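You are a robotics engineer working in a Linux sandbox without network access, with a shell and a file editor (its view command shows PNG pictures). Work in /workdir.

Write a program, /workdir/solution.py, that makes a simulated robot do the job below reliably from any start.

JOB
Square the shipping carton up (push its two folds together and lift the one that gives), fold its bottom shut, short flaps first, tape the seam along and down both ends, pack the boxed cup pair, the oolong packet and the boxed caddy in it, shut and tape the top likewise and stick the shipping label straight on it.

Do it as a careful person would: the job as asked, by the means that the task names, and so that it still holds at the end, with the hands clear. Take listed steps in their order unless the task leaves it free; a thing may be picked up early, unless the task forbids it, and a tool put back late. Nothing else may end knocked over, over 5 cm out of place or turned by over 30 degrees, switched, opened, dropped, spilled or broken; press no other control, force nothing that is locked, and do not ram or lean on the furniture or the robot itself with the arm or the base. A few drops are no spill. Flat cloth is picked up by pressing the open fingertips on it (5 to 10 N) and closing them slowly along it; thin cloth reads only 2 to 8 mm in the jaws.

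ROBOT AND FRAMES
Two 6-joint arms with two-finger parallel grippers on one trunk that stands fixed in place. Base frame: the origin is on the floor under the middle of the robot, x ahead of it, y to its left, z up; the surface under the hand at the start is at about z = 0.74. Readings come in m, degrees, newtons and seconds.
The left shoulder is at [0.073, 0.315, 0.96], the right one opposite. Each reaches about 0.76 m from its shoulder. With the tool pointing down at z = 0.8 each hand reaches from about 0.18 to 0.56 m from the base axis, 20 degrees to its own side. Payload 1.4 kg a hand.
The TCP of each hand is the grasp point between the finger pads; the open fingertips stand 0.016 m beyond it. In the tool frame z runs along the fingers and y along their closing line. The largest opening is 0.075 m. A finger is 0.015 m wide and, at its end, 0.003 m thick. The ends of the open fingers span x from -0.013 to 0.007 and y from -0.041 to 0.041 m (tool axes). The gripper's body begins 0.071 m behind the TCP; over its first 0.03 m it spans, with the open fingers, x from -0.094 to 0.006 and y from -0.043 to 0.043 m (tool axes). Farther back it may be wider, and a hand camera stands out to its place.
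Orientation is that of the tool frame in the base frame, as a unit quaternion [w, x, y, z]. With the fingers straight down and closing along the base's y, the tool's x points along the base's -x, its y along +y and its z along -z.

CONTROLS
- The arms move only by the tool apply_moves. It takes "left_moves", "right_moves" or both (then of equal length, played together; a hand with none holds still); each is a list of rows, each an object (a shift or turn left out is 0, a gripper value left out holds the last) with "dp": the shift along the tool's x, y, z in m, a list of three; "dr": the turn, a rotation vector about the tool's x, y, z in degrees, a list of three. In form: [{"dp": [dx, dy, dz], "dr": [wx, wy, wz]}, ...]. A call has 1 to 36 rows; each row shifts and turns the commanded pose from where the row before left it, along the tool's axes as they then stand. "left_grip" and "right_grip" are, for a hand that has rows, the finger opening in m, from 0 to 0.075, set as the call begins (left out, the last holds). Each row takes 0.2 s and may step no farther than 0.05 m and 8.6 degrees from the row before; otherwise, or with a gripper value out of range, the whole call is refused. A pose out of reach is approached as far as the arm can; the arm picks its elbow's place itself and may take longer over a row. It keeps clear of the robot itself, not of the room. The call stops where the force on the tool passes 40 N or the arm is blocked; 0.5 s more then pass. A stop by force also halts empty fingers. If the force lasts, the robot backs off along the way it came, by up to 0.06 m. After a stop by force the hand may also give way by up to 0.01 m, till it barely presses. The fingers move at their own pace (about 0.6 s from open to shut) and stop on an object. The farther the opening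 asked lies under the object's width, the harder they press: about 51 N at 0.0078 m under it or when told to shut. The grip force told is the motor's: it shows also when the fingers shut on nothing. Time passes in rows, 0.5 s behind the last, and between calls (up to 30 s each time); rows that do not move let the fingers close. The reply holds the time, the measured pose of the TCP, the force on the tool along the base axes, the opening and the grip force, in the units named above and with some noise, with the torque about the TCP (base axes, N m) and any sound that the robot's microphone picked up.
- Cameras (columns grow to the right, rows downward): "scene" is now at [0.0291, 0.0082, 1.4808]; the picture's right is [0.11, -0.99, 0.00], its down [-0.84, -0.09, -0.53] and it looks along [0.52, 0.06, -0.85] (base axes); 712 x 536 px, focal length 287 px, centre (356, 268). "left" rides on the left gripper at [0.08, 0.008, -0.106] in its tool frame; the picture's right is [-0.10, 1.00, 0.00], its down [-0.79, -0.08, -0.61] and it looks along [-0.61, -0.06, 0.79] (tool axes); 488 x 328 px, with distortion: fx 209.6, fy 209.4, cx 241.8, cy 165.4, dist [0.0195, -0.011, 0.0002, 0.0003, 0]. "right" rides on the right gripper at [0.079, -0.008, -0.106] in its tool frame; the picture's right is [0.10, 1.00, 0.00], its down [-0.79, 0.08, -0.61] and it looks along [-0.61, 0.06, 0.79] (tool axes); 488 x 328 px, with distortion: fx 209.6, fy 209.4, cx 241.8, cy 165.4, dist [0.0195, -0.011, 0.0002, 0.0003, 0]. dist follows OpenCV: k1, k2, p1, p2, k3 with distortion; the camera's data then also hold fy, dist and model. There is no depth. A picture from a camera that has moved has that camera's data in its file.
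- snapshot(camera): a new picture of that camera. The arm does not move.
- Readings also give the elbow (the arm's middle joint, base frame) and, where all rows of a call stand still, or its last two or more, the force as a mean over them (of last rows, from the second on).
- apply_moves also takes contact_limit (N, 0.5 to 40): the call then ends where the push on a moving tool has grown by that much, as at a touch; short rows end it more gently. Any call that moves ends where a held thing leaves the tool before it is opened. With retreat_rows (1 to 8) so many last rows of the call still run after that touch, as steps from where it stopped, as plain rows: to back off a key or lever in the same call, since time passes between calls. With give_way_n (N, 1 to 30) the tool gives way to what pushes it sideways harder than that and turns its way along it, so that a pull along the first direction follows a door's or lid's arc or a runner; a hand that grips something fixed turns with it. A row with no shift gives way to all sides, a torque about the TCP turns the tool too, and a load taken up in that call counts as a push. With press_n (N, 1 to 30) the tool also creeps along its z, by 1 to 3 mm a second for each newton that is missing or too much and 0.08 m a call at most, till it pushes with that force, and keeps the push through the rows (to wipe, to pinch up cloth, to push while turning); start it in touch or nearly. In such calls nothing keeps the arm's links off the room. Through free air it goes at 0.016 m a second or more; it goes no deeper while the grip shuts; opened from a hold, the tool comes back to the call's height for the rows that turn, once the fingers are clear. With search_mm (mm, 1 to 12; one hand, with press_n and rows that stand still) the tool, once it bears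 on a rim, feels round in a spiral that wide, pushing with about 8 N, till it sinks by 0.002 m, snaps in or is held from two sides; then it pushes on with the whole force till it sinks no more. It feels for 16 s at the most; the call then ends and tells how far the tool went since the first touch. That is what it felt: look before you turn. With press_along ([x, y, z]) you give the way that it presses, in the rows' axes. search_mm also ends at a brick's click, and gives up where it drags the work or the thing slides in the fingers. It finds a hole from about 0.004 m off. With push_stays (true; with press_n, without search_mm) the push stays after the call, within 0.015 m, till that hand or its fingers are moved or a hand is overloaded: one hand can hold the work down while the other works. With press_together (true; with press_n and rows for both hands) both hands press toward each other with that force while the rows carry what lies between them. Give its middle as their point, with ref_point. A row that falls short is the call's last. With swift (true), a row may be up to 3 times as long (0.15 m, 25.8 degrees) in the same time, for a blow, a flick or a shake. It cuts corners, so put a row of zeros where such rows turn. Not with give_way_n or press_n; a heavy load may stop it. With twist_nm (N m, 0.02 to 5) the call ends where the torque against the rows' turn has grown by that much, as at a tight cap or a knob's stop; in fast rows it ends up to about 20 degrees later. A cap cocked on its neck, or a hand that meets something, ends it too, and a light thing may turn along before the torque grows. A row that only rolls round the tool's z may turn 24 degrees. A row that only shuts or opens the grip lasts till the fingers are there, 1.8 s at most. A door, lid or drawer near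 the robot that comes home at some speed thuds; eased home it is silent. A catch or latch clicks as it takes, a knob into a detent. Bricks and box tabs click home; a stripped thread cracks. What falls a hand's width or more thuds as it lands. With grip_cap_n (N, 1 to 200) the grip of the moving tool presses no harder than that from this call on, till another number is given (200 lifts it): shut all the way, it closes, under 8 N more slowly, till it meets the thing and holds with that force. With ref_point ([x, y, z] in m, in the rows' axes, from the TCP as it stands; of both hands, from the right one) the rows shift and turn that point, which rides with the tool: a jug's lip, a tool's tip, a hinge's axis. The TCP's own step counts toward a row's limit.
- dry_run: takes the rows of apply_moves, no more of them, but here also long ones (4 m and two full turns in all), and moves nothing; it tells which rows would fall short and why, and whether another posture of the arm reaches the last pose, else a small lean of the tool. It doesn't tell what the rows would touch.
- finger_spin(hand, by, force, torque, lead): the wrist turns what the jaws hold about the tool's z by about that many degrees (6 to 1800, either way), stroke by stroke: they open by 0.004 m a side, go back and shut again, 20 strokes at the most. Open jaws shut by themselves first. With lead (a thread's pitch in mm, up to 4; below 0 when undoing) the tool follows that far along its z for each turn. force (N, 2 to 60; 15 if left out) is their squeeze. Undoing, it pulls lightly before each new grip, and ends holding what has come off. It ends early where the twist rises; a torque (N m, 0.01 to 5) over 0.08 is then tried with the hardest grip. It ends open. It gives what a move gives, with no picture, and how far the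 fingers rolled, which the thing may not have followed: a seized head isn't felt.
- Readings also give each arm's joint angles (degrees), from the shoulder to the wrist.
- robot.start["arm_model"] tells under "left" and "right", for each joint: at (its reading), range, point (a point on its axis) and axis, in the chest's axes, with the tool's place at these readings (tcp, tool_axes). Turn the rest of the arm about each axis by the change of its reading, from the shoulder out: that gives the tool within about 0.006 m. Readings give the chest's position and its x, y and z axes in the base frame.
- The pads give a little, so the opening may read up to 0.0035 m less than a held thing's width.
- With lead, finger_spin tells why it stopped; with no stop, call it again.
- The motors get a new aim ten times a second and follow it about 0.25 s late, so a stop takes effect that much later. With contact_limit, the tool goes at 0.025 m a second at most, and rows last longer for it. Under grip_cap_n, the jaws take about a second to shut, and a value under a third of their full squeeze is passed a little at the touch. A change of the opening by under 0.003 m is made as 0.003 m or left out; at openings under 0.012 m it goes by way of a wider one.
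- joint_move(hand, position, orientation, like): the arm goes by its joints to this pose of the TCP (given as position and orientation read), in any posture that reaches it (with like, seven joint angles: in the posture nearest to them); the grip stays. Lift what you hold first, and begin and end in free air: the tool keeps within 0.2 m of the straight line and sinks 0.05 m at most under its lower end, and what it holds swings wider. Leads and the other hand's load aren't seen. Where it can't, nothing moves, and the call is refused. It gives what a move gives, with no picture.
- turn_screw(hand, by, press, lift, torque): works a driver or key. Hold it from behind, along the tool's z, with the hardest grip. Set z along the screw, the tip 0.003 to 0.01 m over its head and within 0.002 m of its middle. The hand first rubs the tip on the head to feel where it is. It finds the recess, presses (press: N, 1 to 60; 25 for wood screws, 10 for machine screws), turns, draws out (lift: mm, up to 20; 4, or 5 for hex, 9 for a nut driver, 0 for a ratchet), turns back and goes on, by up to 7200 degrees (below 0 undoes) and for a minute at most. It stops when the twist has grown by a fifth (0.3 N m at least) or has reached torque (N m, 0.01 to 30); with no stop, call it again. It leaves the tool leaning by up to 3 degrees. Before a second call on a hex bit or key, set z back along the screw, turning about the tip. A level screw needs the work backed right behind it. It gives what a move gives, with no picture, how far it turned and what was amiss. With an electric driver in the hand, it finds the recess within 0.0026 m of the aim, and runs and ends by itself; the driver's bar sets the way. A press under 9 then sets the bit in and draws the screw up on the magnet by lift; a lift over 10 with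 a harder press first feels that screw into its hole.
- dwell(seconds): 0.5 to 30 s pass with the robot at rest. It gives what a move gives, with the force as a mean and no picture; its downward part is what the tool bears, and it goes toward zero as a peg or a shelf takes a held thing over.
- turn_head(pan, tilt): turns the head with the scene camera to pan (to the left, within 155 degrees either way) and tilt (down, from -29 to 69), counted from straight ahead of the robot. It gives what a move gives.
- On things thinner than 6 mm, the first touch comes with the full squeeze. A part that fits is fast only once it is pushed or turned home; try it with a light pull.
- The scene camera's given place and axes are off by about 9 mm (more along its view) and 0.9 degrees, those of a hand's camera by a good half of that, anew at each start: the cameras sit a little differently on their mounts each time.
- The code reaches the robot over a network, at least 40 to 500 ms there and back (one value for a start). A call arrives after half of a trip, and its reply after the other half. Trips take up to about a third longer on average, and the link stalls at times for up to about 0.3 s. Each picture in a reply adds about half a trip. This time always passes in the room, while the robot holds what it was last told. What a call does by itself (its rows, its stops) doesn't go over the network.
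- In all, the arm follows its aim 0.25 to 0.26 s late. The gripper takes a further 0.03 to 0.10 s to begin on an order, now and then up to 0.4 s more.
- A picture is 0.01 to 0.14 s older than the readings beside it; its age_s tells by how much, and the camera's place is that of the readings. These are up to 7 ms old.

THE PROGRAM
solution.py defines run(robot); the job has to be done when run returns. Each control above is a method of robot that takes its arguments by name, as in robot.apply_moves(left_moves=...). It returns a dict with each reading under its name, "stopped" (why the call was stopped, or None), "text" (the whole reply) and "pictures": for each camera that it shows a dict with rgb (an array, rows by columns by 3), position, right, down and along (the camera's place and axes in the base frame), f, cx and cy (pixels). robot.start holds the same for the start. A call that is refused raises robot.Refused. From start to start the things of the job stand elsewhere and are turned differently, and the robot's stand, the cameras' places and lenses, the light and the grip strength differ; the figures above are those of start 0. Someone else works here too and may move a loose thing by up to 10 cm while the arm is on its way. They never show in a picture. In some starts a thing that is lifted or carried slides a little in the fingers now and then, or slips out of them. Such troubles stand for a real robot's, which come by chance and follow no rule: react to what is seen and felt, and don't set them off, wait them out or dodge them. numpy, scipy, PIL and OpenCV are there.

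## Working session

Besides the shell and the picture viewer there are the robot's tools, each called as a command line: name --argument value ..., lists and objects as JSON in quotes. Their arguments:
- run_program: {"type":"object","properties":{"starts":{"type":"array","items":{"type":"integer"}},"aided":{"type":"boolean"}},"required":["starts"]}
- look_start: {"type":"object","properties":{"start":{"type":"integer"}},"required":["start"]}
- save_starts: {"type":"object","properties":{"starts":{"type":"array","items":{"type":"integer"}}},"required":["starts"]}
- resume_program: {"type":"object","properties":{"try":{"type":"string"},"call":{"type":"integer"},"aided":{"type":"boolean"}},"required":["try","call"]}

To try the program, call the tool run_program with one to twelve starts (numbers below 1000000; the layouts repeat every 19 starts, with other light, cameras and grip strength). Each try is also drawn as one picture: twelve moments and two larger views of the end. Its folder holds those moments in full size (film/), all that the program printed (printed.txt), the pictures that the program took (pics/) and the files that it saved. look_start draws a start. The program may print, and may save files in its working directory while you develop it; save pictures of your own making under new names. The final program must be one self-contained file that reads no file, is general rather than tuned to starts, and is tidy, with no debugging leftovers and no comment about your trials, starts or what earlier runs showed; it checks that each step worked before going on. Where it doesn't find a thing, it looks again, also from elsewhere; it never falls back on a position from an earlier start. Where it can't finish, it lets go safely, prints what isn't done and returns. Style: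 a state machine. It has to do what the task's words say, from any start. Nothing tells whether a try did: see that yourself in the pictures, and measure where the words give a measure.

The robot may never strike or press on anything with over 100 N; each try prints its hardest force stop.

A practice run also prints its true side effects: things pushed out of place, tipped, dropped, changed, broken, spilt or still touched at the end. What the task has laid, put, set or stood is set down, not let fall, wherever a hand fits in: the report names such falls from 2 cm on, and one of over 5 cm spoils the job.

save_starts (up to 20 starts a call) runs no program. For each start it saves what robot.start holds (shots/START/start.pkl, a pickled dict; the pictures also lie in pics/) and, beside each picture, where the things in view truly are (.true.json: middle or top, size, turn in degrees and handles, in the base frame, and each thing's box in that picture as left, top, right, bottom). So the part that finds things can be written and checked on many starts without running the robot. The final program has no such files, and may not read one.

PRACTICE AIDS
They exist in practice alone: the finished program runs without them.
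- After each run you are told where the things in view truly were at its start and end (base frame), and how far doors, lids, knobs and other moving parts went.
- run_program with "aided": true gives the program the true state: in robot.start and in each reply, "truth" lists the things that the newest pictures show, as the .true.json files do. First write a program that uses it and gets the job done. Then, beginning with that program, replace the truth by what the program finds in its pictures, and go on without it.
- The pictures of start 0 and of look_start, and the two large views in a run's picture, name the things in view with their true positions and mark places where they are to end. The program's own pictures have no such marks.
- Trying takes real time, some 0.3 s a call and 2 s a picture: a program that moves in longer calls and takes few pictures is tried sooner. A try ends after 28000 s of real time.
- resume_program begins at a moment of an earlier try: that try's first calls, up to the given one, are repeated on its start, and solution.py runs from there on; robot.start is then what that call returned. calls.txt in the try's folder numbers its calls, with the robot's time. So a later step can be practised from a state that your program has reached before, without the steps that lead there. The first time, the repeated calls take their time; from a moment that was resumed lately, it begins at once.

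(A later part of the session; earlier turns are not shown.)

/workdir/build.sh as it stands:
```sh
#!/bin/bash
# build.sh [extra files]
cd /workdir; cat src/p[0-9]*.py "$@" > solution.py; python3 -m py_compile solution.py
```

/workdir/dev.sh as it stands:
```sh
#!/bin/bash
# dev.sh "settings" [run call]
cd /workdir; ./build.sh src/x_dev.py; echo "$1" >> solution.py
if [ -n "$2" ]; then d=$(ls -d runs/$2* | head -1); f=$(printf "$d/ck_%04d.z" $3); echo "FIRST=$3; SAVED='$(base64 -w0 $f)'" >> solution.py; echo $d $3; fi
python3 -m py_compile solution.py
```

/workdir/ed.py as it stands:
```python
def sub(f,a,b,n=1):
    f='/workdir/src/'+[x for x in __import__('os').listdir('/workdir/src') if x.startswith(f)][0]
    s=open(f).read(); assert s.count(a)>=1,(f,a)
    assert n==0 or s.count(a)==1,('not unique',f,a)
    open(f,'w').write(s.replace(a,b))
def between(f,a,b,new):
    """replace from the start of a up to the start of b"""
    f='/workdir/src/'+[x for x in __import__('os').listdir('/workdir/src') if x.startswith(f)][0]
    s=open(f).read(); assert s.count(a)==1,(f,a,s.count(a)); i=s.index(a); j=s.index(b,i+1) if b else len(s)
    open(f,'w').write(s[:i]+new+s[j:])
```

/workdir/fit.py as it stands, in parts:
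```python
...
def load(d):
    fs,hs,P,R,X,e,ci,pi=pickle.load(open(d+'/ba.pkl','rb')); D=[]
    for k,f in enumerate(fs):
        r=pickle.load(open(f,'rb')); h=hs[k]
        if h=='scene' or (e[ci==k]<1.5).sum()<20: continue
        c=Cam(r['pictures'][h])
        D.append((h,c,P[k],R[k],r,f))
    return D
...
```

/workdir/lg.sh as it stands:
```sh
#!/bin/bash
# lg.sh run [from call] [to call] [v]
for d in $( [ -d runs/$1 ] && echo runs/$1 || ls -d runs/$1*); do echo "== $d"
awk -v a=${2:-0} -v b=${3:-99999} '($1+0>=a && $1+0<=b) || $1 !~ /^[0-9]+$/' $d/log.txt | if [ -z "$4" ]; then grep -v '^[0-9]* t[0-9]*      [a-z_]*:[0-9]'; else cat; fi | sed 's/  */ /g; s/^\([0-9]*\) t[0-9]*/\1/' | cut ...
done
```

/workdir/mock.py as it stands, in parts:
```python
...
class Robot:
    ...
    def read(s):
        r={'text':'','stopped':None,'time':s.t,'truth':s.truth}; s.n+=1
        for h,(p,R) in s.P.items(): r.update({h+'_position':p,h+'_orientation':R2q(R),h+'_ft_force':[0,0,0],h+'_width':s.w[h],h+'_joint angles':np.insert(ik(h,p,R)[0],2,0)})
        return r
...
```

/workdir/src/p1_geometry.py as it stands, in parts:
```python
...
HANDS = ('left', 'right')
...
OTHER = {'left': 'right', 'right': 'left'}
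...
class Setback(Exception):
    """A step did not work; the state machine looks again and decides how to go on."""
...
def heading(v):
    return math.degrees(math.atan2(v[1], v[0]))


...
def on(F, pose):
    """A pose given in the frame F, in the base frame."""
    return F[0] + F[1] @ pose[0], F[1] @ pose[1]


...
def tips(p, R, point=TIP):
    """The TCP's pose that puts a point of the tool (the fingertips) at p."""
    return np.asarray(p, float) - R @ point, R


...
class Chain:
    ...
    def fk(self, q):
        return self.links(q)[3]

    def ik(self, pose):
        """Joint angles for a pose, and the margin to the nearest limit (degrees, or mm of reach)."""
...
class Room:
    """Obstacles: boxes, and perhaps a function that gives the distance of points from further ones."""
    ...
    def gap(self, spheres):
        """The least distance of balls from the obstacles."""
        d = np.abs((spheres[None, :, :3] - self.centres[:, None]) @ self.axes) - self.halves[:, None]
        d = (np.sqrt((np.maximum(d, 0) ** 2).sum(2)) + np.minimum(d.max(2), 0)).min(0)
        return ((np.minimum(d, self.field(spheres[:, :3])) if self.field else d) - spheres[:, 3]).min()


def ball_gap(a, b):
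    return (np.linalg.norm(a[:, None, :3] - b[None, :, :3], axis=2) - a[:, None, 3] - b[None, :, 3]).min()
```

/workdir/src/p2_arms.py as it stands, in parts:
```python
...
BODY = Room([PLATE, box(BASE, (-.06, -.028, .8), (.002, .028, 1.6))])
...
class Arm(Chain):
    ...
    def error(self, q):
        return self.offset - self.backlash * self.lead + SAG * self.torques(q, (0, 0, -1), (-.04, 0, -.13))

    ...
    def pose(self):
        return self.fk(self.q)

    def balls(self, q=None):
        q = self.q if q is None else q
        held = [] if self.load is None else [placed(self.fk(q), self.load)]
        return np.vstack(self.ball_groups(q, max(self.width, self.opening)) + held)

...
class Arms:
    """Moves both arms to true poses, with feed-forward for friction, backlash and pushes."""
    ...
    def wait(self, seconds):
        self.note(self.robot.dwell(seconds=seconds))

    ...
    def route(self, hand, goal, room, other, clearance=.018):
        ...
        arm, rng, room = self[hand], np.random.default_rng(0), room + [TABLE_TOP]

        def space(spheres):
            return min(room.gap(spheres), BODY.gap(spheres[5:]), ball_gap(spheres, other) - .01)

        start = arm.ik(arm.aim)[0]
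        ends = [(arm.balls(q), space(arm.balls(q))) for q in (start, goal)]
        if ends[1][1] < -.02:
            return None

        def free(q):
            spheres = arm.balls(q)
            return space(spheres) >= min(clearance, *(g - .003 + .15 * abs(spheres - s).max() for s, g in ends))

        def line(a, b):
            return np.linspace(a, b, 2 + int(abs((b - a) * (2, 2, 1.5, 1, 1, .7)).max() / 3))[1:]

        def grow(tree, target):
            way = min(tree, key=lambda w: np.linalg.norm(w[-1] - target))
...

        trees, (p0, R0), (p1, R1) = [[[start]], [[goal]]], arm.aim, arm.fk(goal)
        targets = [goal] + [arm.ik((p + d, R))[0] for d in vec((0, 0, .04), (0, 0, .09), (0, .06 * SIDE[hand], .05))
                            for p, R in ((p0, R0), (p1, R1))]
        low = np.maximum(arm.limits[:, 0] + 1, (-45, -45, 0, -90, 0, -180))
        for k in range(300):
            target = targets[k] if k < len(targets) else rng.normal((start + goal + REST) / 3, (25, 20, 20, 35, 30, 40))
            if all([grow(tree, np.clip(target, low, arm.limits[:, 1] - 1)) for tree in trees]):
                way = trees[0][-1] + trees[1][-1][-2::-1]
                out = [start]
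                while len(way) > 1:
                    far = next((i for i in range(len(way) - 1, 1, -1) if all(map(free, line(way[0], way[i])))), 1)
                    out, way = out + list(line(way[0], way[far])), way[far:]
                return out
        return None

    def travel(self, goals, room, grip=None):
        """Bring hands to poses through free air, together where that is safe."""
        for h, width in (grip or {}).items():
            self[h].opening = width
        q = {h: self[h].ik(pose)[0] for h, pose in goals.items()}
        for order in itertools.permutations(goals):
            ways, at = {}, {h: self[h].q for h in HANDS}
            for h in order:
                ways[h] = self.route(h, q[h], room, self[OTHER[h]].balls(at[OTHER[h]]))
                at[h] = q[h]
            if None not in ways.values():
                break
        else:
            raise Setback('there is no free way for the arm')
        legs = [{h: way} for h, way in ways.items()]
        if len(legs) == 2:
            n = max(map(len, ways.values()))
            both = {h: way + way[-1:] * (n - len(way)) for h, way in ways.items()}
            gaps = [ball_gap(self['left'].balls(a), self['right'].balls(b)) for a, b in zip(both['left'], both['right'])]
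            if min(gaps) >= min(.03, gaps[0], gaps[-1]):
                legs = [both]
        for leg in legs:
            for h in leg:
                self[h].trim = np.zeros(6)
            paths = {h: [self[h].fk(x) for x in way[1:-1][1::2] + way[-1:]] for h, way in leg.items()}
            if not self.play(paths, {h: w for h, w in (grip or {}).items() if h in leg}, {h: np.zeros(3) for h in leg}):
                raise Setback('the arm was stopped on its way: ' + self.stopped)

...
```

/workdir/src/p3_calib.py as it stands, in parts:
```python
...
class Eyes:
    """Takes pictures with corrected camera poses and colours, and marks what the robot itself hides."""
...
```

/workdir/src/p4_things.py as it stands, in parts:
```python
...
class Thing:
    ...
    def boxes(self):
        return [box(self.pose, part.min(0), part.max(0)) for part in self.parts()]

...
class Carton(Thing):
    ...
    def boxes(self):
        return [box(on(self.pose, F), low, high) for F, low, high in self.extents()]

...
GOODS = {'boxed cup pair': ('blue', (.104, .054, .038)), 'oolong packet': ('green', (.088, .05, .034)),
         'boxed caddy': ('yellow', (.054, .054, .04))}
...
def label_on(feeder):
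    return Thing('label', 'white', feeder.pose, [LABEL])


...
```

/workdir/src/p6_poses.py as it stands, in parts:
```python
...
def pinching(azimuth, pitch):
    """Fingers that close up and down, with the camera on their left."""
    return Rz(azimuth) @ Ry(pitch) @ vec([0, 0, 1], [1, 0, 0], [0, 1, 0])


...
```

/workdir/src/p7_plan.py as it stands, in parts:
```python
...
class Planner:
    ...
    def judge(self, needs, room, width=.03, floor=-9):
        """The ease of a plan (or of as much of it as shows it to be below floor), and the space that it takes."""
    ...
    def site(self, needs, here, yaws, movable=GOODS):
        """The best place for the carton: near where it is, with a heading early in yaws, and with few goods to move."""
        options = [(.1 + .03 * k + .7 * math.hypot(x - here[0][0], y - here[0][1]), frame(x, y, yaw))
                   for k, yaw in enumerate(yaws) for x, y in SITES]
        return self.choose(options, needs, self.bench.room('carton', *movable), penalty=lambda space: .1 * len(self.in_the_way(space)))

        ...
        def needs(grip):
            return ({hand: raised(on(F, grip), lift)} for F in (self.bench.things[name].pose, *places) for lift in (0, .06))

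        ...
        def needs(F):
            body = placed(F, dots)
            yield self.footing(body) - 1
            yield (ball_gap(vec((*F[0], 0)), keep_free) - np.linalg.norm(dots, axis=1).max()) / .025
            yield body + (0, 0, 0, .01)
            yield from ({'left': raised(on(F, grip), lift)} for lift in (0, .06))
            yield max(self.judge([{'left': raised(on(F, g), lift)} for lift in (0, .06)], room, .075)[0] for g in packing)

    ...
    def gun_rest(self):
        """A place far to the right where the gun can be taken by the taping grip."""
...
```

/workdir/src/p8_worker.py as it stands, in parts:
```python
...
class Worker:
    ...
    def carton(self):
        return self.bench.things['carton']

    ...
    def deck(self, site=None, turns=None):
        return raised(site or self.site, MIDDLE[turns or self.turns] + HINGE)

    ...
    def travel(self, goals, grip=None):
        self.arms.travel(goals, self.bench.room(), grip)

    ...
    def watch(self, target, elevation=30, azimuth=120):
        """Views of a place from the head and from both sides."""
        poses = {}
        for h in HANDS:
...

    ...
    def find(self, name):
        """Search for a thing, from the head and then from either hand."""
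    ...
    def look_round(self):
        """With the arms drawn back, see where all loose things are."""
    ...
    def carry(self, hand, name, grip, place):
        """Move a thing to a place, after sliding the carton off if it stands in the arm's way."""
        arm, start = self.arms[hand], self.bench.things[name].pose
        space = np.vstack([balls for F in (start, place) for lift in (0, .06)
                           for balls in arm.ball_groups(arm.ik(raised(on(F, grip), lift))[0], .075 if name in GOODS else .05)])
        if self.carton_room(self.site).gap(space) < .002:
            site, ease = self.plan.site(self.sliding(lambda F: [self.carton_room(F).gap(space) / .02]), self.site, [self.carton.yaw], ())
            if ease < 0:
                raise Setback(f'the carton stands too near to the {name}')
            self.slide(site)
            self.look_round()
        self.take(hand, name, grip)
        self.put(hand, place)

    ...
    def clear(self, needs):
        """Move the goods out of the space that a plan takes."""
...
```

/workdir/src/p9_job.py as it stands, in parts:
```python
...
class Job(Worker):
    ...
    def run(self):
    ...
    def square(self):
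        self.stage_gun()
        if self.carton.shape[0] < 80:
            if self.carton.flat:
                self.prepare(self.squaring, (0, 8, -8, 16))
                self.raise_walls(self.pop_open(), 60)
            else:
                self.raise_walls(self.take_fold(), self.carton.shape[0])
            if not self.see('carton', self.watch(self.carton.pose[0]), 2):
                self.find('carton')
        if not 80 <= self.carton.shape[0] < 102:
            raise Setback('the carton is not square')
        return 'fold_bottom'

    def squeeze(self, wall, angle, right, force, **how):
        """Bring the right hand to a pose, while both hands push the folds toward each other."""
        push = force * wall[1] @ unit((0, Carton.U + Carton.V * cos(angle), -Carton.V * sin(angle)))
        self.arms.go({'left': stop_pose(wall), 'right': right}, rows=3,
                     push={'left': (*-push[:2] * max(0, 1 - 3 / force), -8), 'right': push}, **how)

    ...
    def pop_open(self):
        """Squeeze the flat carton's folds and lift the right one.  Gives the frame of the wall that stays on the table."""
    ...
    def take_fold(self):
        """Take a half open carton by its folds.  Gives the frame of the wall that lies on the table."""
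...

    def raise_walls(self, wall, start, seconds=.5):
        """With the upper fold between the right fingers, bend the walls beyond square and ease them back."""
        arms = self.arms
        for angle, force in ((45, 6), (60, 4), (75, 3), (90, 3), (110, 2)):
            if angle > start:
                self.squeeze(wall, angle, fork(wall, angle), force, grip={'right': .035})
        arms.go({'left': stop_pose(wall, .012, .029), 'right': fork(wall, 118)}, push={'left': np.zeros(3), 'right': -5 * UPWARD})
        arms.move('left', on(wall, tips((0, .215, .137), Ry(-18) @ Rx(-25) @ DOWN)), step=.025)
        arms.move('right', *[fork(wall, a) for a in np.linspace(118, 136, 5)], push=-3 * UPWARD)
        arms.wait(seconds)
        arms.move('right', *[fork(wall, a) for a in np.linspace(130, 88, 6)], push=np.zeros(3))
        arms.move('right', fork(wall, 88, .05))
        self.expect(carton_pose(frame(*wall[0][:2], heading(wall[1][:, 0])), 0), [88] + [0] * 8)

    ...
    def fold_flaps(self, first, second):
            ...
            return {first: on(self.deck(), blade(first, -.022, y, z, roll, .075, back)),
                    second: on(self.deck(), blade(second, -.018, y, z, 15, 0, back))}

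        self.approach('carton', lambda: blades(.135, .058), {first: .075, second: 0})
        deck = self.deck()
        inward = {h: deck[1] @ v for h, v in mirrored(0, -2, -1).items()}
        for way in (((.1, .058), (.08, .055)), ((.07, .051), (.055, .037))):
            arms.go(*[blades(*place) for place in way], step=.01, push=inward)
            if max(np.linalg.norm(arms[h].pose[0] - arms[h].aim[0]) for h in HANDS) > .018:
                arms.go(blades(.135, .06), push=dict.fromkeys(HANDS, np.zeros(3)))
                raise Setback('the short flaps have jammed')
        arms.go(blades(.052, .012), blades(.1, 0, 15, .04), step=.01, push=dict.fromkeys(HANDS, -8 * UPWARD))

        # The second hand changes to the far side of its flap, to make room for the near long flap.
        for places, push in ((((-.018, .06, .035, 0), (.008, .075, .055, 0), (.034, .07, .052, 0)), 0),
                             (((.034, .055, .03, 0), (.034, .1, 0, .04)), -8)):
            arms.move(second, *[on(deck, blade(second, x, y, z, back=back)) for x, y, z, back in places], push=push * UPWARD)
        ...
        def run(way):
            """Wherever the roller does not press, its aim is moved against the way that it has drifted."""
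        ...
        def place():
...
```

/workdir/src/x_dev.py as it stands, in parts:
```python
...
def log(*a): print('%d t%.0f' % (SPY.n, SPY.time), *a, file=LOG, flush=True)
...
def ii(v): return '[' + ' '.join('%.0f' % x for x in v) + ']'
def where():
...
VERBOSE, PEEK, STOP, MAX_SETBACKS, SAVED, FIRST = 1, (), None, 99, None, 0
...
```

```bash
cd /workdir; ./lg.sh 073 | sed 's/see [a-z_:0-9/]*//; s/moved.*carton at//' | cut -c1-150; grep ' raise_walls' runs/073*/log.txt | head -7 | sed 's/  */ /g; s/\([a-z_]\):[0-9]*/\1/g' | cut -c1-170
```

```text
== runs/073_start6
184  m0.92 n235  [313 -13 813] -6 [81 1 -3 -5 1 -2 1 -0 -4] | err [1 1 -0] yaw -1.4 true [81 -0 -0 0 1 1 -0 0 0] tilt 0
195 held 0.5
199 .88 n415  [315 2 813] -5 [88 1 1 -2 -0 2 1 -0 -1] | err [0 -0 -0] yaw -0.3 true [88 -0 -0 0 1 1 -0 0 ?] tilt 0
203  m0.94 n226  [316 3 813] -5 [88 2 -2 -4 -0 1 0 -0 -4] | err [0 1 -0] yaw -1.1 true [88 -0 -0 0 1 1 -0 0 ?] tilt 0
214 held 3
218 .91 n427  [318 10 814] -5 [91 1 1 -2 -2 2 1 -0 -1] | err [0 0 -0] yaw -0.2 true [92 -0 -0 0 1 1 -0 0 ?] tilt 0
222  m0.94 n217  [318 11 814] -5 [91 2 -2 -3 1 1 0 -0 -4] | err [0 1 -0] yaw -1.0 true [92 -0 -0 0 1 1 -0 0 ?] tilt 0
232 held 8
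236 .90 n430  [320 16 813] -5 [92 0 1 -1 -1 2 1 -0 -1] | err [0 0 -0] yaw -0.2 true [92 -0 0 0 1 1 0 0 ?] tilt 0
240  m0.95 n219  [320 17 813] -5 [92 2 -2 -3 1 1 0 -1 -4] | err [-0 1 -0] yaw -1.0 true [92 -0 0 0 1 1 0 0 0] tilt 0
250 held 20
254 .90 n431  [323 23 813] -5 [92 0 1 -1 -1 2 1 -0 -1] | err [0 -0 -0] yaw -0.2 true [92 -0 0 0 0 1 0 0 ?] tilt 0
259 .90 n445  [323 23 813] -5 [92 1 1 -2 -2 2 1 -0 -1] | err [1 -0 -0] yaw -0.2 true [92 -0 0 0 0 1 0 0 0] tilt 0
259 END
190 t363 raise_walls l[325 141 764] e[-1 1 -1] [0 0 0] F[-0 0 -2] w0 r[307 -39 871] e[-1 0 -6] [-1 1 -0] F[-1 -1 3] w35
191 t365 raise_walls l[328 215 892] e[-1 -3 2] [-1 -0 -0] F[-0 -1 -1] w0 r[306 -39 871] e[-1 0 -6] [-1 1 -0] F[-2 -1 4] w35
192 t367 raise_walls r[311 -4 850] e[-0 -1 -0] [-1 1 -0] F[-1 -3 5] w35
194 t371 raise_walls r[301 -109 889] e[1 0 -1] [-0 -0 -0] F[2 1 0] w35
195 t373 raise_walls r[297 -145 926] e[0 -2 -1] [-0 0 -0] F[0 0 -1] w35
209 t394 raise_walls l[326 150 764] e[-1 1 -1] [0 0 -0] F[-0 -0 -2] w0 r[307 -32 871] e[-2 -1 -6] [-1 1 -0] F[-3 0 4] w36
210 t396 raise_walls l[329 227 892] e[-1 -0 2] [-0 -0 -0] F[1 0 -2] w0 r[307 -32 871] e[-2 -0 -6] [-1 1 -0] F[-1 -0 3] w35
```

```bash
cd /workdir; cat > mock3.py <<'EOF'
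exec(open('/workdir/load.py').read())
__name__='__main__'
import traceback, io, zlib, time
G_=globals()
class Up(pickle.Unpickler):
    def persistent_load(s,n): return G_.get(n)
MAPS=dict(l.split() for l in open('/workdir/maps.txt'))
def rundir(r): return sorted(glob.glob('/workdir/runs/'+r))[0]
def load_ck(r):
    r,_,n=MAPS.get(r,r).partition('@'); f=rundir(r)+'/ck_%04d.z'%int(n) if n else sorted(glob.glob(rundir(r)+'/ck_*'))[0]
    return Up(io.BytesIO(zlib.decompress(open(f,'rb').read()))).load()[0]
class Mock:
    class Refused(Exception): pass
    def __init__(s,J):
        s.job=J; s.r={'text':'','stopped':None,'time':0}; s.calls=s.pics=0
        for h in HANDS: s.r[h+'_joint angles']=list(np.insert(J.arms[h].read,2,0)); s.r[h+'_width']=J.arms[h].width
    def apply_moves(s,**k):
        s.calls+=1; n=set(); J=s.job
        for h in HANDS:
            rows=k.get(h+'_moves')
            if h+'_grip' in k: assert rows and 0<=k[h+'_grip']<=.075; s.r[h+'_width']=k[h+'_grip'] if k[h+'_grip'] or 'grip_cap_n' not in k else .05 if h=='left' else .022
            if not rows: continue
            n.add(len(rows)); assert 0<len(rows)<=36; a=J.arms[h]
            for r in rows: assert np.linalg.norm(r['dp'])<=.05 and np.linalg.norm(r['dr'])<=8.6
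            q=a.ik(a.aim)[0]; s.r[h+'_joint angles']=list(np.insert(q-a.error(q),2,0))
        assert len(n)==1; s.r['time']+=.2*n.pop()+.8
        return dict(s.r)
    def dwell(s,seconds): s.r['time']+=seconds; s.calls+=1; return dict(s.r)
V=int(os.environ.get('V',0))
class MJ(Job):
    def views(s,*h): s.arms.robot.pics+=1+len(h); return []
    def see(s,*a): return True
    def check_hold(s,*a): s.views(*a)
    def back_off(s): s.log.append('FAIL '+str(sys.exc_info()[1])+' '+'/'.join(f.name for f in traceback.extract_tb(sys.exc_info()[2])[1:]))
    def check_tape(s): s.watch(s.deck()[0],35,100); s.carton.taped+=1
    def inside(s,name,view): s.packed[name],s.bench.things[name]=s.bench.things[name],None; return True
    def prepare(s,needs,*a,**k):
        super().prepare(needs,*a,**k); e=s.plan.judge(needs(s.site),s.bench.room('carton',*GOODS))[0]
        s.log.append('%s(%d,%d,%d)%.1f'%(needs.__name__[:2],*np.round(s.site[0][:2]*100),round(s.carton.yaw),e))
        if V: s.frames.append((s.log[-1],copy.copy(s.bench),dict(s.bench.things)))
    def slide(s,site): s.log.append('>'); super().slide(site)
    def carry(s,hand,name,grip,place): s.log.append('[%s%s]'%(name[-3:],'' if name in GOODS else ' %d,%d,%d'%(*np.round(place[0][:2]*100),round(heading(place[1][:,0]))))); super().carry(hand,name,grip,place)
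Eyes.look=lambda s,*a:None
def overlap(*a): return 0,0
def fit(t,*a): t.match=1; return t
_play=Arms.play
def play(s,paths,*a,**k):
    J=s.robot.job
    name=[f.name for f in traceback.extract_stack() if f.name not in('go','move','play','stay','settle','<module>','run','travel','park','<lambda>')][-1]
    room=J.bench.room('carton'); cr=Room(J.carton.boxes())
    for i in range(0,len(next(iter(paths.values()))),2):
        Q={h:s[h].ik(paths[h][i] if h in paths else s[h].aim) for h in HANDS}; B={h:s[h].balls(Q[h][0]) for h in HANDS}
        for h in paths:
            for what,g in(('room',room.gap(B[h] if name not in('take','put','pack_good') else B[h][:18])),('body',BODY.gap(B[h][5:])),('arm',ball_gap(B[h],B[OTHER[h]])),('joint',Q[h][1]/1000),('carton',cr.gap(B[h] if name in('take','put') else B[h][:11]))):
                key=(J.state[:6],name[:8],h[0],what)
                if g<-.001: J.hits[key]=min(J.hits.get(key,0),round(g*1000))
    return _play(s,paths,*a,**k)
Arms.play=play
def job(r):
    J=MJ.__new__(MJ); J.__dict__=load_ck(r); J.arms.robot=J.eyes.robot=Mock(J); J.log=[]; J.hits={}; J.frames=[]; J.TRIES=.1; J.setbacks.clear()
    if '@' not in r: G_.get('fresh',lambda J:0)(J)
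    return J
def fresh(J): J.gun_rest=J.plan.gun_rest()
def main():
    import contextlib
    for r in sys.argv[1:]:
        t=time.time(); J=job(r); m=J.arms.robot
        try:
            with contextlib.redirect_stdout(io.StringIO()): J.run()
        except Exception: traceback.print_exc()
        print(r,' '.join(J.log),'| %d calls %ds'%(m.calls,time.time()-t),' '.join('%s:%d'%('/'.join(k),v) for k,v in J.hits.items()))
#MAIN
main()
EOF
cat > maps.txt <<'EOF'
0 071_start0
1 067_start1
2 063_start2
3 071_start3
4 067_start4
5 071_start5
6 071_start6
8 067_start8
9 071_start9
12 071_start12
13 071_start13
17 067_start17
EOF
cat > m.sh <<'EOF'
#!/bin/bash
cd /workdir; echo "$@" | tr ' ' '\n' | xargs -P2 -I{} sh -c 'OMP_NUM_THREADS=1 python3 mock3.py {} > tmp/m{}.txt 2>&1'; for k in "$@"; do cat tmp/m$k.txt | cut -c1-520; done
EOF
./build.sh; ls runs/071_start5 | grep ck_ | tr '\n' ' '; grep 'READY tap' runs/071_start5/log.txt runs/071_start9/log.txt;  ls runs/071_start9 | grep ck_ | tr '\n' ' '; cat > tmp/t.py <<'EOF'
exec(open('/workdir/mock3.py').read().split('#MAIN')[0])
_r=Arms.route
def route(s,hand,goal,room,other,**k):
    w=_r(s,hand,goal,room,other,**k)
    if hand in s.robot.job.held and w is not None and 'tape_seam' in [f.name for f in traceback.extract_stack()] and 'put' not in [f.name for f in traceback.extract_stack()]:
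        print(len(w))
        for q in w[::max(1,len(w)//12)]+w[-1:]: print('  ',q.round().astype(int),(s[hand].fk(q)[0]*1000).round().astype(int),round(s[hand].ik(s[hand].fk(q))[1]),abs(s[hand].ik(s[hand].fk(q))[0]-q).max().round())
        sys.exit()
    return w
Arms.route=route
J=job(sys.argv[1]); J.run()
EOF
```

```text
ck_0055.z ck_0079.z ck_0108.z ck_0111.z ck_0150.z ck_0184.z ck_0206.z ck_0254.z ck_0257.z ck_0276.z ck_0306.z ck_0309.z ck_0383.z ck_0402.z ck_0424.z ck_0447.z ck_0471.z ck_0486.z ck_0512.z ck_0538.z ck_0562.z ck_0587.z ck_0603.z ck_0619.z runs/071_start5/log.txt:278 t525 READY taping [449 9 0] 64 ease 1.2
runs/071_start5/log.txt:311 t578 READY taping [449 9 0] 64 ease 1.2
runs/071_start9/log.txt:282 t525 READY taping [388 -127 0] 47 ease 0.9
runs/071_start9/log.txt:369 t677 READY taping [418 -132 0] 45 ease 1.1
runs/071_start9/log.txt:763 t1372 READY taping [402 -158 0] 43 ease 1.2
runs/071_start9/log.txt:817 t1448 READY taping [402 -158 0] 42 ease 1.2
ck_0054.z ck_0078.z ck_0110.z ck_0114.z ck_0152.z ck_0188.z ck_0210.z ck_0258.z ck_0261.z ck_0280.z ck_0364.z ck_0367.z ck_0444.z ck_0461.z ck_0483.z ck_0527.z ck_0573.z ck_0598.z ck_0622.z ck_0648.z ck_0674.z ck_0690.z ck_0740.z ck_0743.z ck_0761.z ck_0791.z ck_0815.z ck_0891.z ck_0908.z 
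```

```bash
cd /workdir; python3 tmp/t.py 071_start5@276;  python3 tmp/t.py 071_start9@761; cat > tmp/t2.py <<'EOF'
exec(open('/workdir/mock3.py').read().split('#MAIN')[0])
J=job('071_start9@908'); L=label_on(J.bench.things['label feeder']); print(L.pose[0],L.yaw)
for x,z in ((-.025,.008),(.014,0)):
    p=on(L.pose, tips((x - .052, 0, z), pinching(0, 25))); q,m=J.arms['right'].ik(p); print(q.round(),m); B=J.arms['right'].balls(q); G=[J.bench.room('label feeder').gap(b[None]) for b in B]; print(np.argmin(G),min(G),BODY.gap(B[5:]))
print(J.bench.things['tape gun'].pose[0],J.bench.things['tape gun'].yaw)
EOF
python3 tmp/t2.py; grep -h peel_label runs/071_start0/log.txt runs/067_start8/log.txt | cut -c1-130
```

```text
57
   [  33   19  132   27   99 -105] [ 345 -195  793] 12 0.0
   [  33   14  127   39   98 -103] [ 345 -195  834] 14 0.0
   [  32    8  122   50   97 -101] [ 339 -199  877] 16 0.0
   [ 28   7 115  39  96 -84] [ 407 -183  922] 33 0.0
   [ 24   5 108  28  95 -67] [ 470 -178  986] 49 0.0
   [ 20   4 102  16  94 -51] [ 520 -182 1068] 66 0.0
   [ 16   3  95   5  93 -34] [ 553 -195 1166] 80 0.0
   [ 12   1  88  -6  92 -17] [ 560 -216 1275] 83 0.0
   [  7   0  82 -17  91   0] [ 536 -241 1388] 71 0.0
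   [  8   6  80 -15  82  -3] [ 572 -206 1339] 74 0.0
   [  9  12  79 -12  74  -6] [ 598 -171 1285] 69 0.0
   [ 10  18  77 -10  65  -8] [ 614 -139 1228] 60 0.0
   [ 10  24  76  -7  56 -11] [ 621 -108 1172] 52 0.0
   [ 11  29  75  -5  47 -13] [ 619  -81 1116] 43 0.0
   [ 12  35  73  -2  39 -16] [ 609  -58 1063] 34 0.0
   [ 12  35  73  -2  39 -16] [ 609  -58 1063] 34 0.0
84
   [ 15   5 151  23 100 -98] [ 281 -315  793] 21 0.0
   [ 19   7 138  40  90 -92] [ 291 -266  820] 27 0.0
   [ 23   8 124  58  79 -86] [ 285 -217  863] 33 0.0
   [ 27   9 110  75  69 -80] [ 265 -173  919] 16 0.0
   [ 23   6 104  81  68 -74] [ 273 -185  958] 11 0.0
   [ 12  -1 104  78  74 -68] [ 298 -242  981] 13 0.0
   [  2  -8 105  76  81 -61] [ 307 -303 1007] 16 0.0
   [ -9 -14 105  73  87 -55] [ 299 -364 1035] 19 0.0
   [-11 -10 108  54  78 -48] [ 367 -355 1018] 37 0.0
   [-11  -4 112  34  67 -40] [ 438 -333 1003] 58 0.0
   [-12   2 115  13  55 -33] [ 491 -312  997] 55 0.0
   [-12   8 119  -8  44 -25] [ 522 -290  995] 43 0.0
   [-13  13 121 -25  34 -19] [ 531 -273  993] 33 0.0
[ 0.615 -0.428  0.815] -1.3812001730375698
[-28.  39. 132. -52.  66.  77.] 31.951141179758153
11 0.027668192971025584 0.11435318347314602
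[-25.  44. 122. -49.  68.  79.] 35.487114531227434
11 0.02409617952166852 0.14503064625664638
[ 0.327 -0.516  0.769] -71.35834594795938
889 t1634      peel_label:2291/label r[536 -318 824] e[-3 -0 -6] [0 1 -0] F[1 -0 2] w24
890 t1635      peel_label:2292/label 
891 t1637      peel_label:2293/label r[578 -317 821] e[-0 -0 -1] [-0 -0 0] F[-2 -0 2] w24
892 t1638      peel_label:2294/label 
893 t1645      peel_label:2295/label 
894 t1647      peel_label:2297/label r[566 -315 832] e[-1 2 -5] [0 0 0] F[2 -0 -3] w0
895 t1649      peel_label:2297/label r[543 -317 857] e[-1 1 -5] [-0 1 0] F[2 -0 -2] w0
896 t1651      peel_label:2297/label r[482 -319 888] e[-2 1 -4] [-0 0 0] F[3 -1 -0] w0
777 t1387      peel_label:2221/label r[476 -279 828] e[-5 -5 -2] [-1 0 -1] F[1 -1 1] w24
778 t1388      peel_label:2222/label 
779 t1390      peel_label:2223/label r[522 -274 828] e[2 -2 7] [-0 -1 -0] F[-3 0 2] w24
780 t1391      peel_label:2224/label 
781 t1394      peel_label:2225/label 
782 t1396      peel_label:2227/label r[507 -271 834] e[-3 2 -3] [0 0 0] F[2 1 -2] w0
783 t1398      peel_label:2227/label r[483 -271 860] e[-3 3 -2] [-0 0 0] F[1 1 -2] w0
784 t1400      peel_label:2227/label r[424 -272 892] e[-2 5 -0] [-0 -0 1] F[2 1 -2] w0
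```

```bash
cd /workdir; ls runs/071_start5 | grep -v 'ck_\|fit_'; sed -n '288,292p' runs/071_start5/calls.txt | cut -c1-300; cat > solution.py <<'EOF'
def run(robot):
    s=robot.start; print(s['text'][:900])
EOF
```

```text
calls.txt
film
film.png
log.txt
pics
printed.txt
solution.py
288 540.0 s snapshot
289 540.2 s snapshot
290 547.1 s apply_moves
291 548.3 s apply_moves
292 550.1 s apply_moves
```

resume_program --try "071_start5" --call 290

```text
start 5: the program ran to its end; ended at 547 s after 0 calls; force stops 0; side effects: pc gun is still touched; pc gun does not stay where it was left; picture: runs/074_start5/film.png
truly, at the start (base frame, m): shipping carton middle [0.485, 0.125, 0.742], turned -90.0 degrees; boxed cup pair middle [0.399, 0.315, 0.759], turned -71.0 degrees; shipping carton inside top [0.443, 0.125, 0.813], turned -90.0 degrees; oolong packet middle [0.572, 0.315, 0.757], turned -108.0 degrees; boxed caddy middle [0.662, 0.374, 0.76], turned 99.0 degrees; shipping label middle [0.678, -0.285, 0.815], turned -90.0 degrees; shipping carton back bottom flap middle [0.401, -0.015, 0.751], turned to 0.0 degrees (shut 90.0, open 0.0); shipping carton left bottom flap middle [0.405, 0.155, 0.748], turned to 0.0 degrees (shut 90.0, open 0.0); shipping carton front bottom flap middle [0.401, 0.125, 0.742], turned to 0.0 degrees (shut 90.0, open 0.0); shipping carton left wall middle [0.485, 0.155, 0.748], turned to 2.0 degrees (shut 90.0, open 0.0); shipping carton back wall middle [0.485, -0.015, 0.751], turned to 178.0 degrees (shut 90.0, open 0.0); shipping carton left top flap middle [0.565, 0.155, 0.748], turned to 0.0 degrees (shut 90.0, open 0.0); millstone lid middle [0.395, 0.56, 0.752], turned 90.0 degrees; red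 tape gun middle [0.479, -0.24, 0.769], turned 0.0 degrees; shipping carton front top flap middle [0.569, 0.125, 0.742], turned to 0.0 degrees (shut 90.0, open 0.0); shipping carton back top flap middle [0.569, -0.015, 0.751], turned to 0.0 degrees (shut 90.0, open 0.0)
truly, at the end (base frame, m): shipping carton middle [0.418, -0.053, 0.859], turned -26.0 degrees; boxed cup pair middle [0.464, 0.502, 0.759], turned 150.0 degrees; shipping carton inside top [0.449, 0.011, 0.901], turned -26.0 degrees; oolong packet middle [0.54, 0.401, 0.757], turned 120.0 degrees; boxed caddy middle [0.662, 0.374, 0.76], turned 99.0 degrees; shipping label middle [0.678, -0.285, 0.815], turned -90.0 degrees; red tape gun middle [0.494, -0.606, 1.107], turned -102.0 degrees; millstone lid middle [0.395, 0.56, 0.752], turned 90.0 degrees; little teapot middle [0.539, -0.494, 0.765], turned -82.0 degrees; tasting cup middle [0.45, -0.53, 0.754], turned 90.0 degrees; infuser basket middle [0.385, 0.65, 0.758], turned 90.0 degrees; little teapot lid middle [0.545, -0.61, 0.754], turned 90.0 degrees; tasting cup middle [0.45, -0.45, 0.754], turned 90.0 degrees; sharing pitcher middle [0.55, -0.695, 0.764], turned -180.0 degrees; shipping carton left wall middle [0.357, 0.056, 0.859], turned to 89.9 degrees (shut 90.0, open 0.0); tasting cup middle [0.37, -0.53, 0.754], turned 90.0 degrees
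truly, parts that move: shipping carton back bottom flap turns from 90 (shut) to 0 (open) degrees: 0 at the start, 0 to 90.3 on the way, 51.6 at the end; shipping carton left bottom flap turns from 90 (shut) to 0 (open) degrees: 0 at the start, 0 to 106.1 on the way, 86.9 at the end; shipping carton front bottom flap turns from 90 (shut) to 0 (open) degrees: 0 at the start, 0 to 90.3 on the way, 51.6 at the end; shipping carton left wall turns from 90 (shut) to 0 (open) degrees: 2 at the start, 2 to 135 on the way, 89.9 at the end; shipping carton back wall turns from 90 (shut) to 0 (open) degrees: 178 at the start, 45 to 178 on the way, 90.1 at the end; shipping carton left top flap turns from 90 (shut) to 0 (open) degrees: 0 at the start, 0 to 2.2 on the way, 0.8 at the end; shipping carton front top flap turns from 90 (shut) to 0 (open) degrees: 0 at the start, -5.4 to 4.5 on the way, 1.1 at the end; shipping carton back top flap turns from 90 (shut) to 0 (open) degrees: 0 at the start, 0 to 9.2 on the way, 0.6 at the end
time: 547.1
left_position: [0.1928, 0.3899, 0.9818]
left_orientation: [0.058, -0.32, 0.945, 0.007]
left_ft_force: [-0.2, -0.4, -0.7]
left_ft_torque: [0.0, 0.03, 0.03]
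left_width: 0.0
left_grip_force: 40.7
left_joint angles: [-35.8, -21.2, 0.0, 120.5, 74.0, 88.7, 1.6]
left_elbow: [-0.0011, 0.256, 1.206]
right_position: [0.5095, -0.5534, 1.1371]
right_orientation: [0.505, -0.31, 0.761, -0.263]
right_ft_force: [-0.4, 0.2, -3.1]
right_ft_torque: [0.27, -0.1, -0.02]
right_width: 0.0217
right_grip_force: 52.9
right_joint angles: [-33.8, 6.9, 0.0, 90.2, 16.0, 63.6, -60.4]
right_elbow: [0.1029, -0.329, 1.2219]
left joints allow a turn about the tool's z of: [130.0, -130.0]
right joints allow a turn about the tool's z of: [180.0, -50.0]
chest position: [0.0, -0.0001, 0.9599]
chest axes: [[1.0, 0.0, -0.0001], [0.0, 1.0, 0.0001], [0.0001, -0.0001, 1.0]]
head pan, tilt: [4.2, 55.3]
stops so far: 1
s
```

```bash
cd /workdir; cat > tmp/e.py <<'EOF'
from ed import *
sub('p9',"def raise_walls(self, wall, start, seconds=.5):","def raise_walls(self, wall, start):")
sub('p9',"arms.wait(seconds)","arms.wait(1.5 if start < 75 else .5)")
between('p9',"        if self.carton.shape[0] < 80:","    def squeeze(","""        if self.carton.shape[0] < 86:
            if self.carton.flat:
                self.prepare(self.squaring, (0, 8, -8, 16))
                self.raise_walls(self.pop_open(), 60)
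            else:
                self.raise_walls(self.take_fold(), self.carton.shape[0])
            if not self.see('carton', self.watch(self.carton.pose[0]), 2):
                self.find('carton')
        if not 86 - 2 * self.setbacks['square'] <= self.carton.shape[0] < 102:
            raise Setback('the carton is not square')
        return 'fold_bottom'

""")
sub('p9',"if max(np.linalg.norm(arms[h].pose[0] - arms[h].aim[0]) for h in HANDS) > .018:","if max(np.linalg.norm((arms[h].pose[0] - arms[h].aim[0])[:2]) for h in HANDS) > .022:")
sub('p8',"            self.slide(site)\n            self.look_round()\n        self.take","            self.slide(site)\n        self.take")
# routes
sub('p2',"""            return min(room.gap(spheres), BODY.gap(spheres[5:]), ball_gap(spheres, other) - .01)
""","""            own = 1 if arm.load is None else ball_gap(spheres[-len(arm.load):], spheres[:8])
            return min(room.gap(spheres), BODY.gap(spheres[5:]), ball_gap(spheres, other) - .01, own)
""")
between('p2',"                way = trees[0][-1] + trees[1][-1][-2::-1]","        return None\n\n    def travel","""                stops = trees[0][-1] + trees[1][-1][-2::-1]
                way = [start] + [q for a, b in zip(stops, stops[1:]) for q in line(a, b)]
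                for _ in range(40 * (k > 0)):
                    i, j = sorted(rng.integers(len(way), size=2))
                    short = list(line(way[i], way[j]))
                    if len(short) < j - i - 1 and all(map(free, short[::-3] + short)):
                        way[i + 1:j + 1] = short
                return way
""")
sub('p2',"def travel(self, goals, room, grip=None):","def travel(self, goals, room, grip=None, again=True):")
sub('p2',"""            paths = {h: [self[h].fk(x) for x in way[1:-1][1::2] + way[-1:]] for h, way in leg.items()}
""","""            pace = 1 if any(self[h].weight > 2 for h in leg) else 2
            paths = {h: [self[h].fk(x) for x in way[pace:-1:pace] + way[-1:]] for h, way in leg.items()}
""")
sub('p2',"""                raise Setback('the arm was stopped on its way: ' + self.stopped)""","""                if again and 'the arm was blocked;' in self.stopped:
                    return self.travel(goals, room, grip, False)
                raise Setback('the arm was stopped on its way: ' + self.stopped)""")
EOF
PYTHONPATH=. python3 tmp/e.py; ./build.sh; python3 tmp/t.py 071_start5@276; cat > tmp/x1.py <<'EOF'
MAX_SETBACKS=0; STOP='s.state!="label"'
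_pl=Arms.play
def play(s,paths,*a,**k):
    r=_pl(s,paths,*a,**k); A=s['right']
    if 'right' in paths and 'peel' in where()+sys._getframe(3).f_code.co_name: log('   Q',ii(A.q),'err',np.round(A.q-A.ik(A.aim)[0],1),'cmd-read',np.round(A.nominal.ik(A.command)[0]-A.read,1),'lead',np.round(A.lead,1),'trim',np.round(A.trim,1))
    return r
Arms.play=play
EOF
./dev.sh "$(cat tmp/x1.py)" 071_start9 908
```

```text
37
   [  33   19  132   27   99 -105] [ 345 -195  793] 12 0.0
   [  33   15  130   33   99 -105] [ 346 -195  817] 12 0.0
   [ 31  13 125  34  97 -98] [ 367 -186  841] 19 0.0
   [ 29  12 120  33  93 -87] [ 399 -173  870] 29 0.0
   [ 26  11 114  32  89 -77] [ 430 -164  904] 40 0.0
   [ 23  10 108  30  85 -67] [ 457 -157  943] 50 0.0
   [ 21  13 102  24  79 -56] [ 498 -136  970] 60 0.0
   [ 19  16  96  17  73 -46] [ 536 -119 1003] 68 0.0
   [ 16  19  90  10  66 -36] [ 569 -107 1041] 62 0.0
   [ 14  22  85   4  60 -27] [ 592  -96 1072] 55 0.0
   [ 13  27  80   1  52 -22] [ 603  -82 1079] 48 0.0
   [ 12  31  76  -1  45 -18] [ 610  -70 1078] 41 0.0
   [ 12  35  73  -2  39 -16] [ 609  -58 1063] 34 0.0
   [ 12  35  73  -2  39 -16] [ 609  -58 1063] 34 0.0
runs/071_start9 908
```

resume_program --try "071_start9" --call 908 --aided true

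```text
start 9: the program ran to its end; ended at 1628 s after 12 calls; force stops 1, the hardest at 40 N; side effects: none; picture: runs/075_start9/film.png
truly, at the start (base frame, m): shipping carton middle [0.416, -0.018, 0.742], turned -82.0 degrees; boxed cup pair middle [0.382, 0.282, 0.759], turned 160.0 degrees; shipping carton inside top [0.374, -0.023, 0.813], turned -82.0 degrees; oolong packet middle [0.361, 0.173, 0.757], turned 26.0 degrees; boxed caddy middle [0.504, 0.284, 0.76], turned -13.0 degrees; shipping label middle [0.631, -0.425, 0.815], turned -91.0 degrees; shipping carton back bottom flap middle [0.352, -0.168, 0.751], turned to 0.0 degrees (shut 90.0, open 0.0); infuser basket middle [0.335, 0.5, 0.758], turned 90.0 degrees; shipping carton back wall middle [0.435, -0.156, 0.751], turned to 178.0 degrees (shut 90.0, open 0.0); shipping carton front bottom flap middle [0.333, -0.029, 0.742], turned to 0.0 degrees (shut 90.0, open 0.0); crank handle middle [0.335, 0.579, 0.77], turned 90.0 degrees; millstone lid middle [0.345, 0.41, 0.752], turned 90.0 degrees; shipping carton left bottom flap middle [0.333, 0.001, 0.748], turned to 0.0 degrees (shut 90.0, open 0.0); shipping carton left wall middle [0.412, 0.012, 0.748], turned to 2.0 degrees (shut 90.0, open 0.0); parts holder middle [0.335, 0.625, 0.757], turned -90.0 degrees; shipping carton back top flap middle [0.518, -0.145, 0.751], turned to 0.0 degrees (shut 90.0, open 0.0)
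truly, at the end (base frame, m): shipping carton middle [0.477, -0.118, 0.79], turned -85.0 degrees; boxed cup pair middle [0.4, -0.082, 0.766], turned 95.0 degrees; oolong packet middle [0.399, -0.079, 0.802], turned -85.0 degrees; shipping label middle [0.632, -0.425, 0.815], turned -91.0 degrees; red tape gun middle [0.343, -0.363, 0.769], turned -71.0 degrees; label feeder middle [0.665, -0.426, 0.777], turned -91.0 degrees; shipping carton right top flap middle [0.411, -0.19, 0.834], turned to 89.9 degrees (shut 90.0, open 0.0); tasting cup middle [0.4, -0.6, 0.754], turned 90.0 degrees; millstone lid middle [0.346, 0.415, 0.752], turned 90.0 degrees; little teapot middle [0.489, -0.644, 0.765], turned -82.0 degrees; infuser basket middle [0.335, 0.5, 0.758], turned 90.0 degrees; tasting cup middle [0.32, -0.6, 0.754], turned 90.0 degrees; shipping carton front top flap middle [0.442, -0.121, 0.838], turned to 90.2 degrees (shut 90.0, open 0.0); crank handle middle [0.335, 0.579, 0.77], turned 90.0 degrees; shipping carton back top flap middle [0.369, -0.127, 0.838], turned to 90.1 degrees (shut 90.0, open 0.0); tasting cup middle [0.4, -0.68, 0.754], turned 90.0 degrees
truly, parts that move: shipping carton back bottom flap turns from 90 (shut) to 0 (open) degrees: 0 at the start, -1.9 to 90.4 on the way, 90 at the end; shipping carton back wall turns from 90 (shut) to 0 (open) degrees: 178 at the start, 45 to 178 on the way, 90.1 at the end; shipping carton front bottom flap turns from 90 (shut) to 0 (open) degrees: 0 at the start, -1.9 to 90.3 on the way, 90 at the end; shipping carton left bottom flap turns from 90 (shut) to 0 (open) degrees: 0 at the start, 0 to 106.3 on the way, 89.7 at the end; shipping carton left wall turns from 90 (shut) to 0 (open) degrees: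 2 at the start, 2 to 135 on the way, 89.9 at the end; shipping carton back top flap turns from 90 (shut) to 0 (open) degrees: 0 at the start, 0 to 90.4 on the way, 90.1 at the end; shipping carton left top flap turns from 90 (shut) to 0 (open) degrees: 0 at the start, 0 to 101.3 on the way, 89.9 at the end; shipping carton front top flap turns from 90 (shut) to 0 (open) degrees: 0 at the start, -5.4 to 90.3 on the way, 90.2 at the end
labelling: the label has stayed on the feeder
```

```bash
cd /workdir; grep ' Q \|peel\|SETB\|label' runs/075*/log.txt | sed 's/  */ /g; s/\([a-z_]\):[0-9]*/\1/g' | cut -c1-220 | head -24
```

```text
909 t1610 prepare/label 
909 t1610 CHECK label 3 prepare/label
911 t1612 READY labelling [391 -127 0] 5 ease 1.3
912 t1617 peel_label/label r[537 -430 838] e[13 -7 8] [-1 -2 -0] F[0 -0 2] w24
912 t1617 Q [-28 40 129 -52 66 78] err [ 0. 0.6 -2.8 0.4 0.1 0.4] cmd-read [ 0.3 0.8 3.7 -1.3 -1. 0.5] lead [ 1. 1. 1. -1. -1. 1.] trim [0. 0. 0. 0. 0. 0.]
913 t1618 peel_label/label 
913 t1618 Q [-28 39 130 -53 66 78] err [ 0. 0.4 -1.3 -0.3 -0.3 0.2] cmd-read [ 0.3 -2. 3.7 -0.9 -0.6 -1.2] lead [ 1. -1. 1. -1. -1. -1.] trim [ 0. -0.3 1.5 -0.4 0. -0.2]
914 t1620 peel_label/label r[557 -427 831] e[-6 -3 10] [1 -1 1] F[-24 -0 12] w24
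914 t1620 Q [-27 43 123 -48 66 79] err [-1.3 -1.8 0.8 0.9 -2.5 0. ] cmd-read [ 1.6 2.8 -0.3 -0.3 3.3 0.6] lead [ 1. 1. -1. 1. 1. 1.] trim [ 0. -0.3 1.5 -0.4 0. -0.2]
915 t1621 peel_label/label 
915 t1621 Q [-27 43 123 -49 65 79] err [-1.3 -1.2 0.8 -0.3 -3.1 0.2] cmd-read [ 2.9 3.9 -1.1 -1.4 5.4 0.4] lead [ 1. 1. -1. -1. 1. 1.] trim [ 1.3 1.5 0.7 -0.8 1.5 -0.2]
916 t1622 >> peel_label/label stopped in row 1 (right hand): the force on the tool passed its limit at 40 N (the readings are from after the stop); the commanded pose is now the measured one
916 t1622 peel_label/label 
916 t1622 Q [-28 44 123 -49 64 79] err [ 0. 0. -0. 0. 0. 0.] cmd-read [-0. -0. 0. -0. -0. 0.] lead [ 1. 1. -1. -1. 1. 1.] trim [ 1.3 1.5 0.7 -0.8 1.5 -0.2]
917 t1624 peel_label/label r[553 -410 819] e[-0 13 -18] [-1 2 -0] F[2 -0 -2] w20
917 t1624 Q [-24 42 126 -48 71 78] err [ 2.2 1.8 0.8 -1.1 3. -0. ] cmd-read [-0.6 -1.6 0.8 1.2 -0.7 -1. ] lead [ 1. -1. 1. 1. 1. -1.] trim [ 1.3 1.5 0.7 -0.8 1.5 -0.2]
918 t1626 peel_label/label r[529 -410 842] e[-0 13 -20] [-1 2 -0] F[2 0 -1] w20
918 t1626 Q [-25 35 132 -46 70 78] err [ 2.4 2. 0.9 -1.1 3.3 -0. ] cmd-read [-1.5 -1.9 0.7 1.2 -2.6 -1. ] lead [-1. -1. 1. 1. -1. -1.] trim [ 1.3 1.5 0.7 -0.8 1.5 -0.2]
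919 t1628 peel_label/label r[470 -410 876] e[1 12 -16] [-1 2 -0] F[2 -0 -2] w20
919 t1628 Q [-30 20 144 -43 66 75] err [ 2.6 1.5 1.2 -1.2 3.4 0. ] cmd-read [-1.7 -1.3 0.5 1.3 -2.7 -1.1] lead [-1. -1. 1. 1. -1. -1.] trim [ 1.3 1.5 0.7 -0.8 1.5 -0.2]
920 t1628 overlap label 0.81 1.00
920 t1628 SETBACK label the label has stayed on the feeder
```

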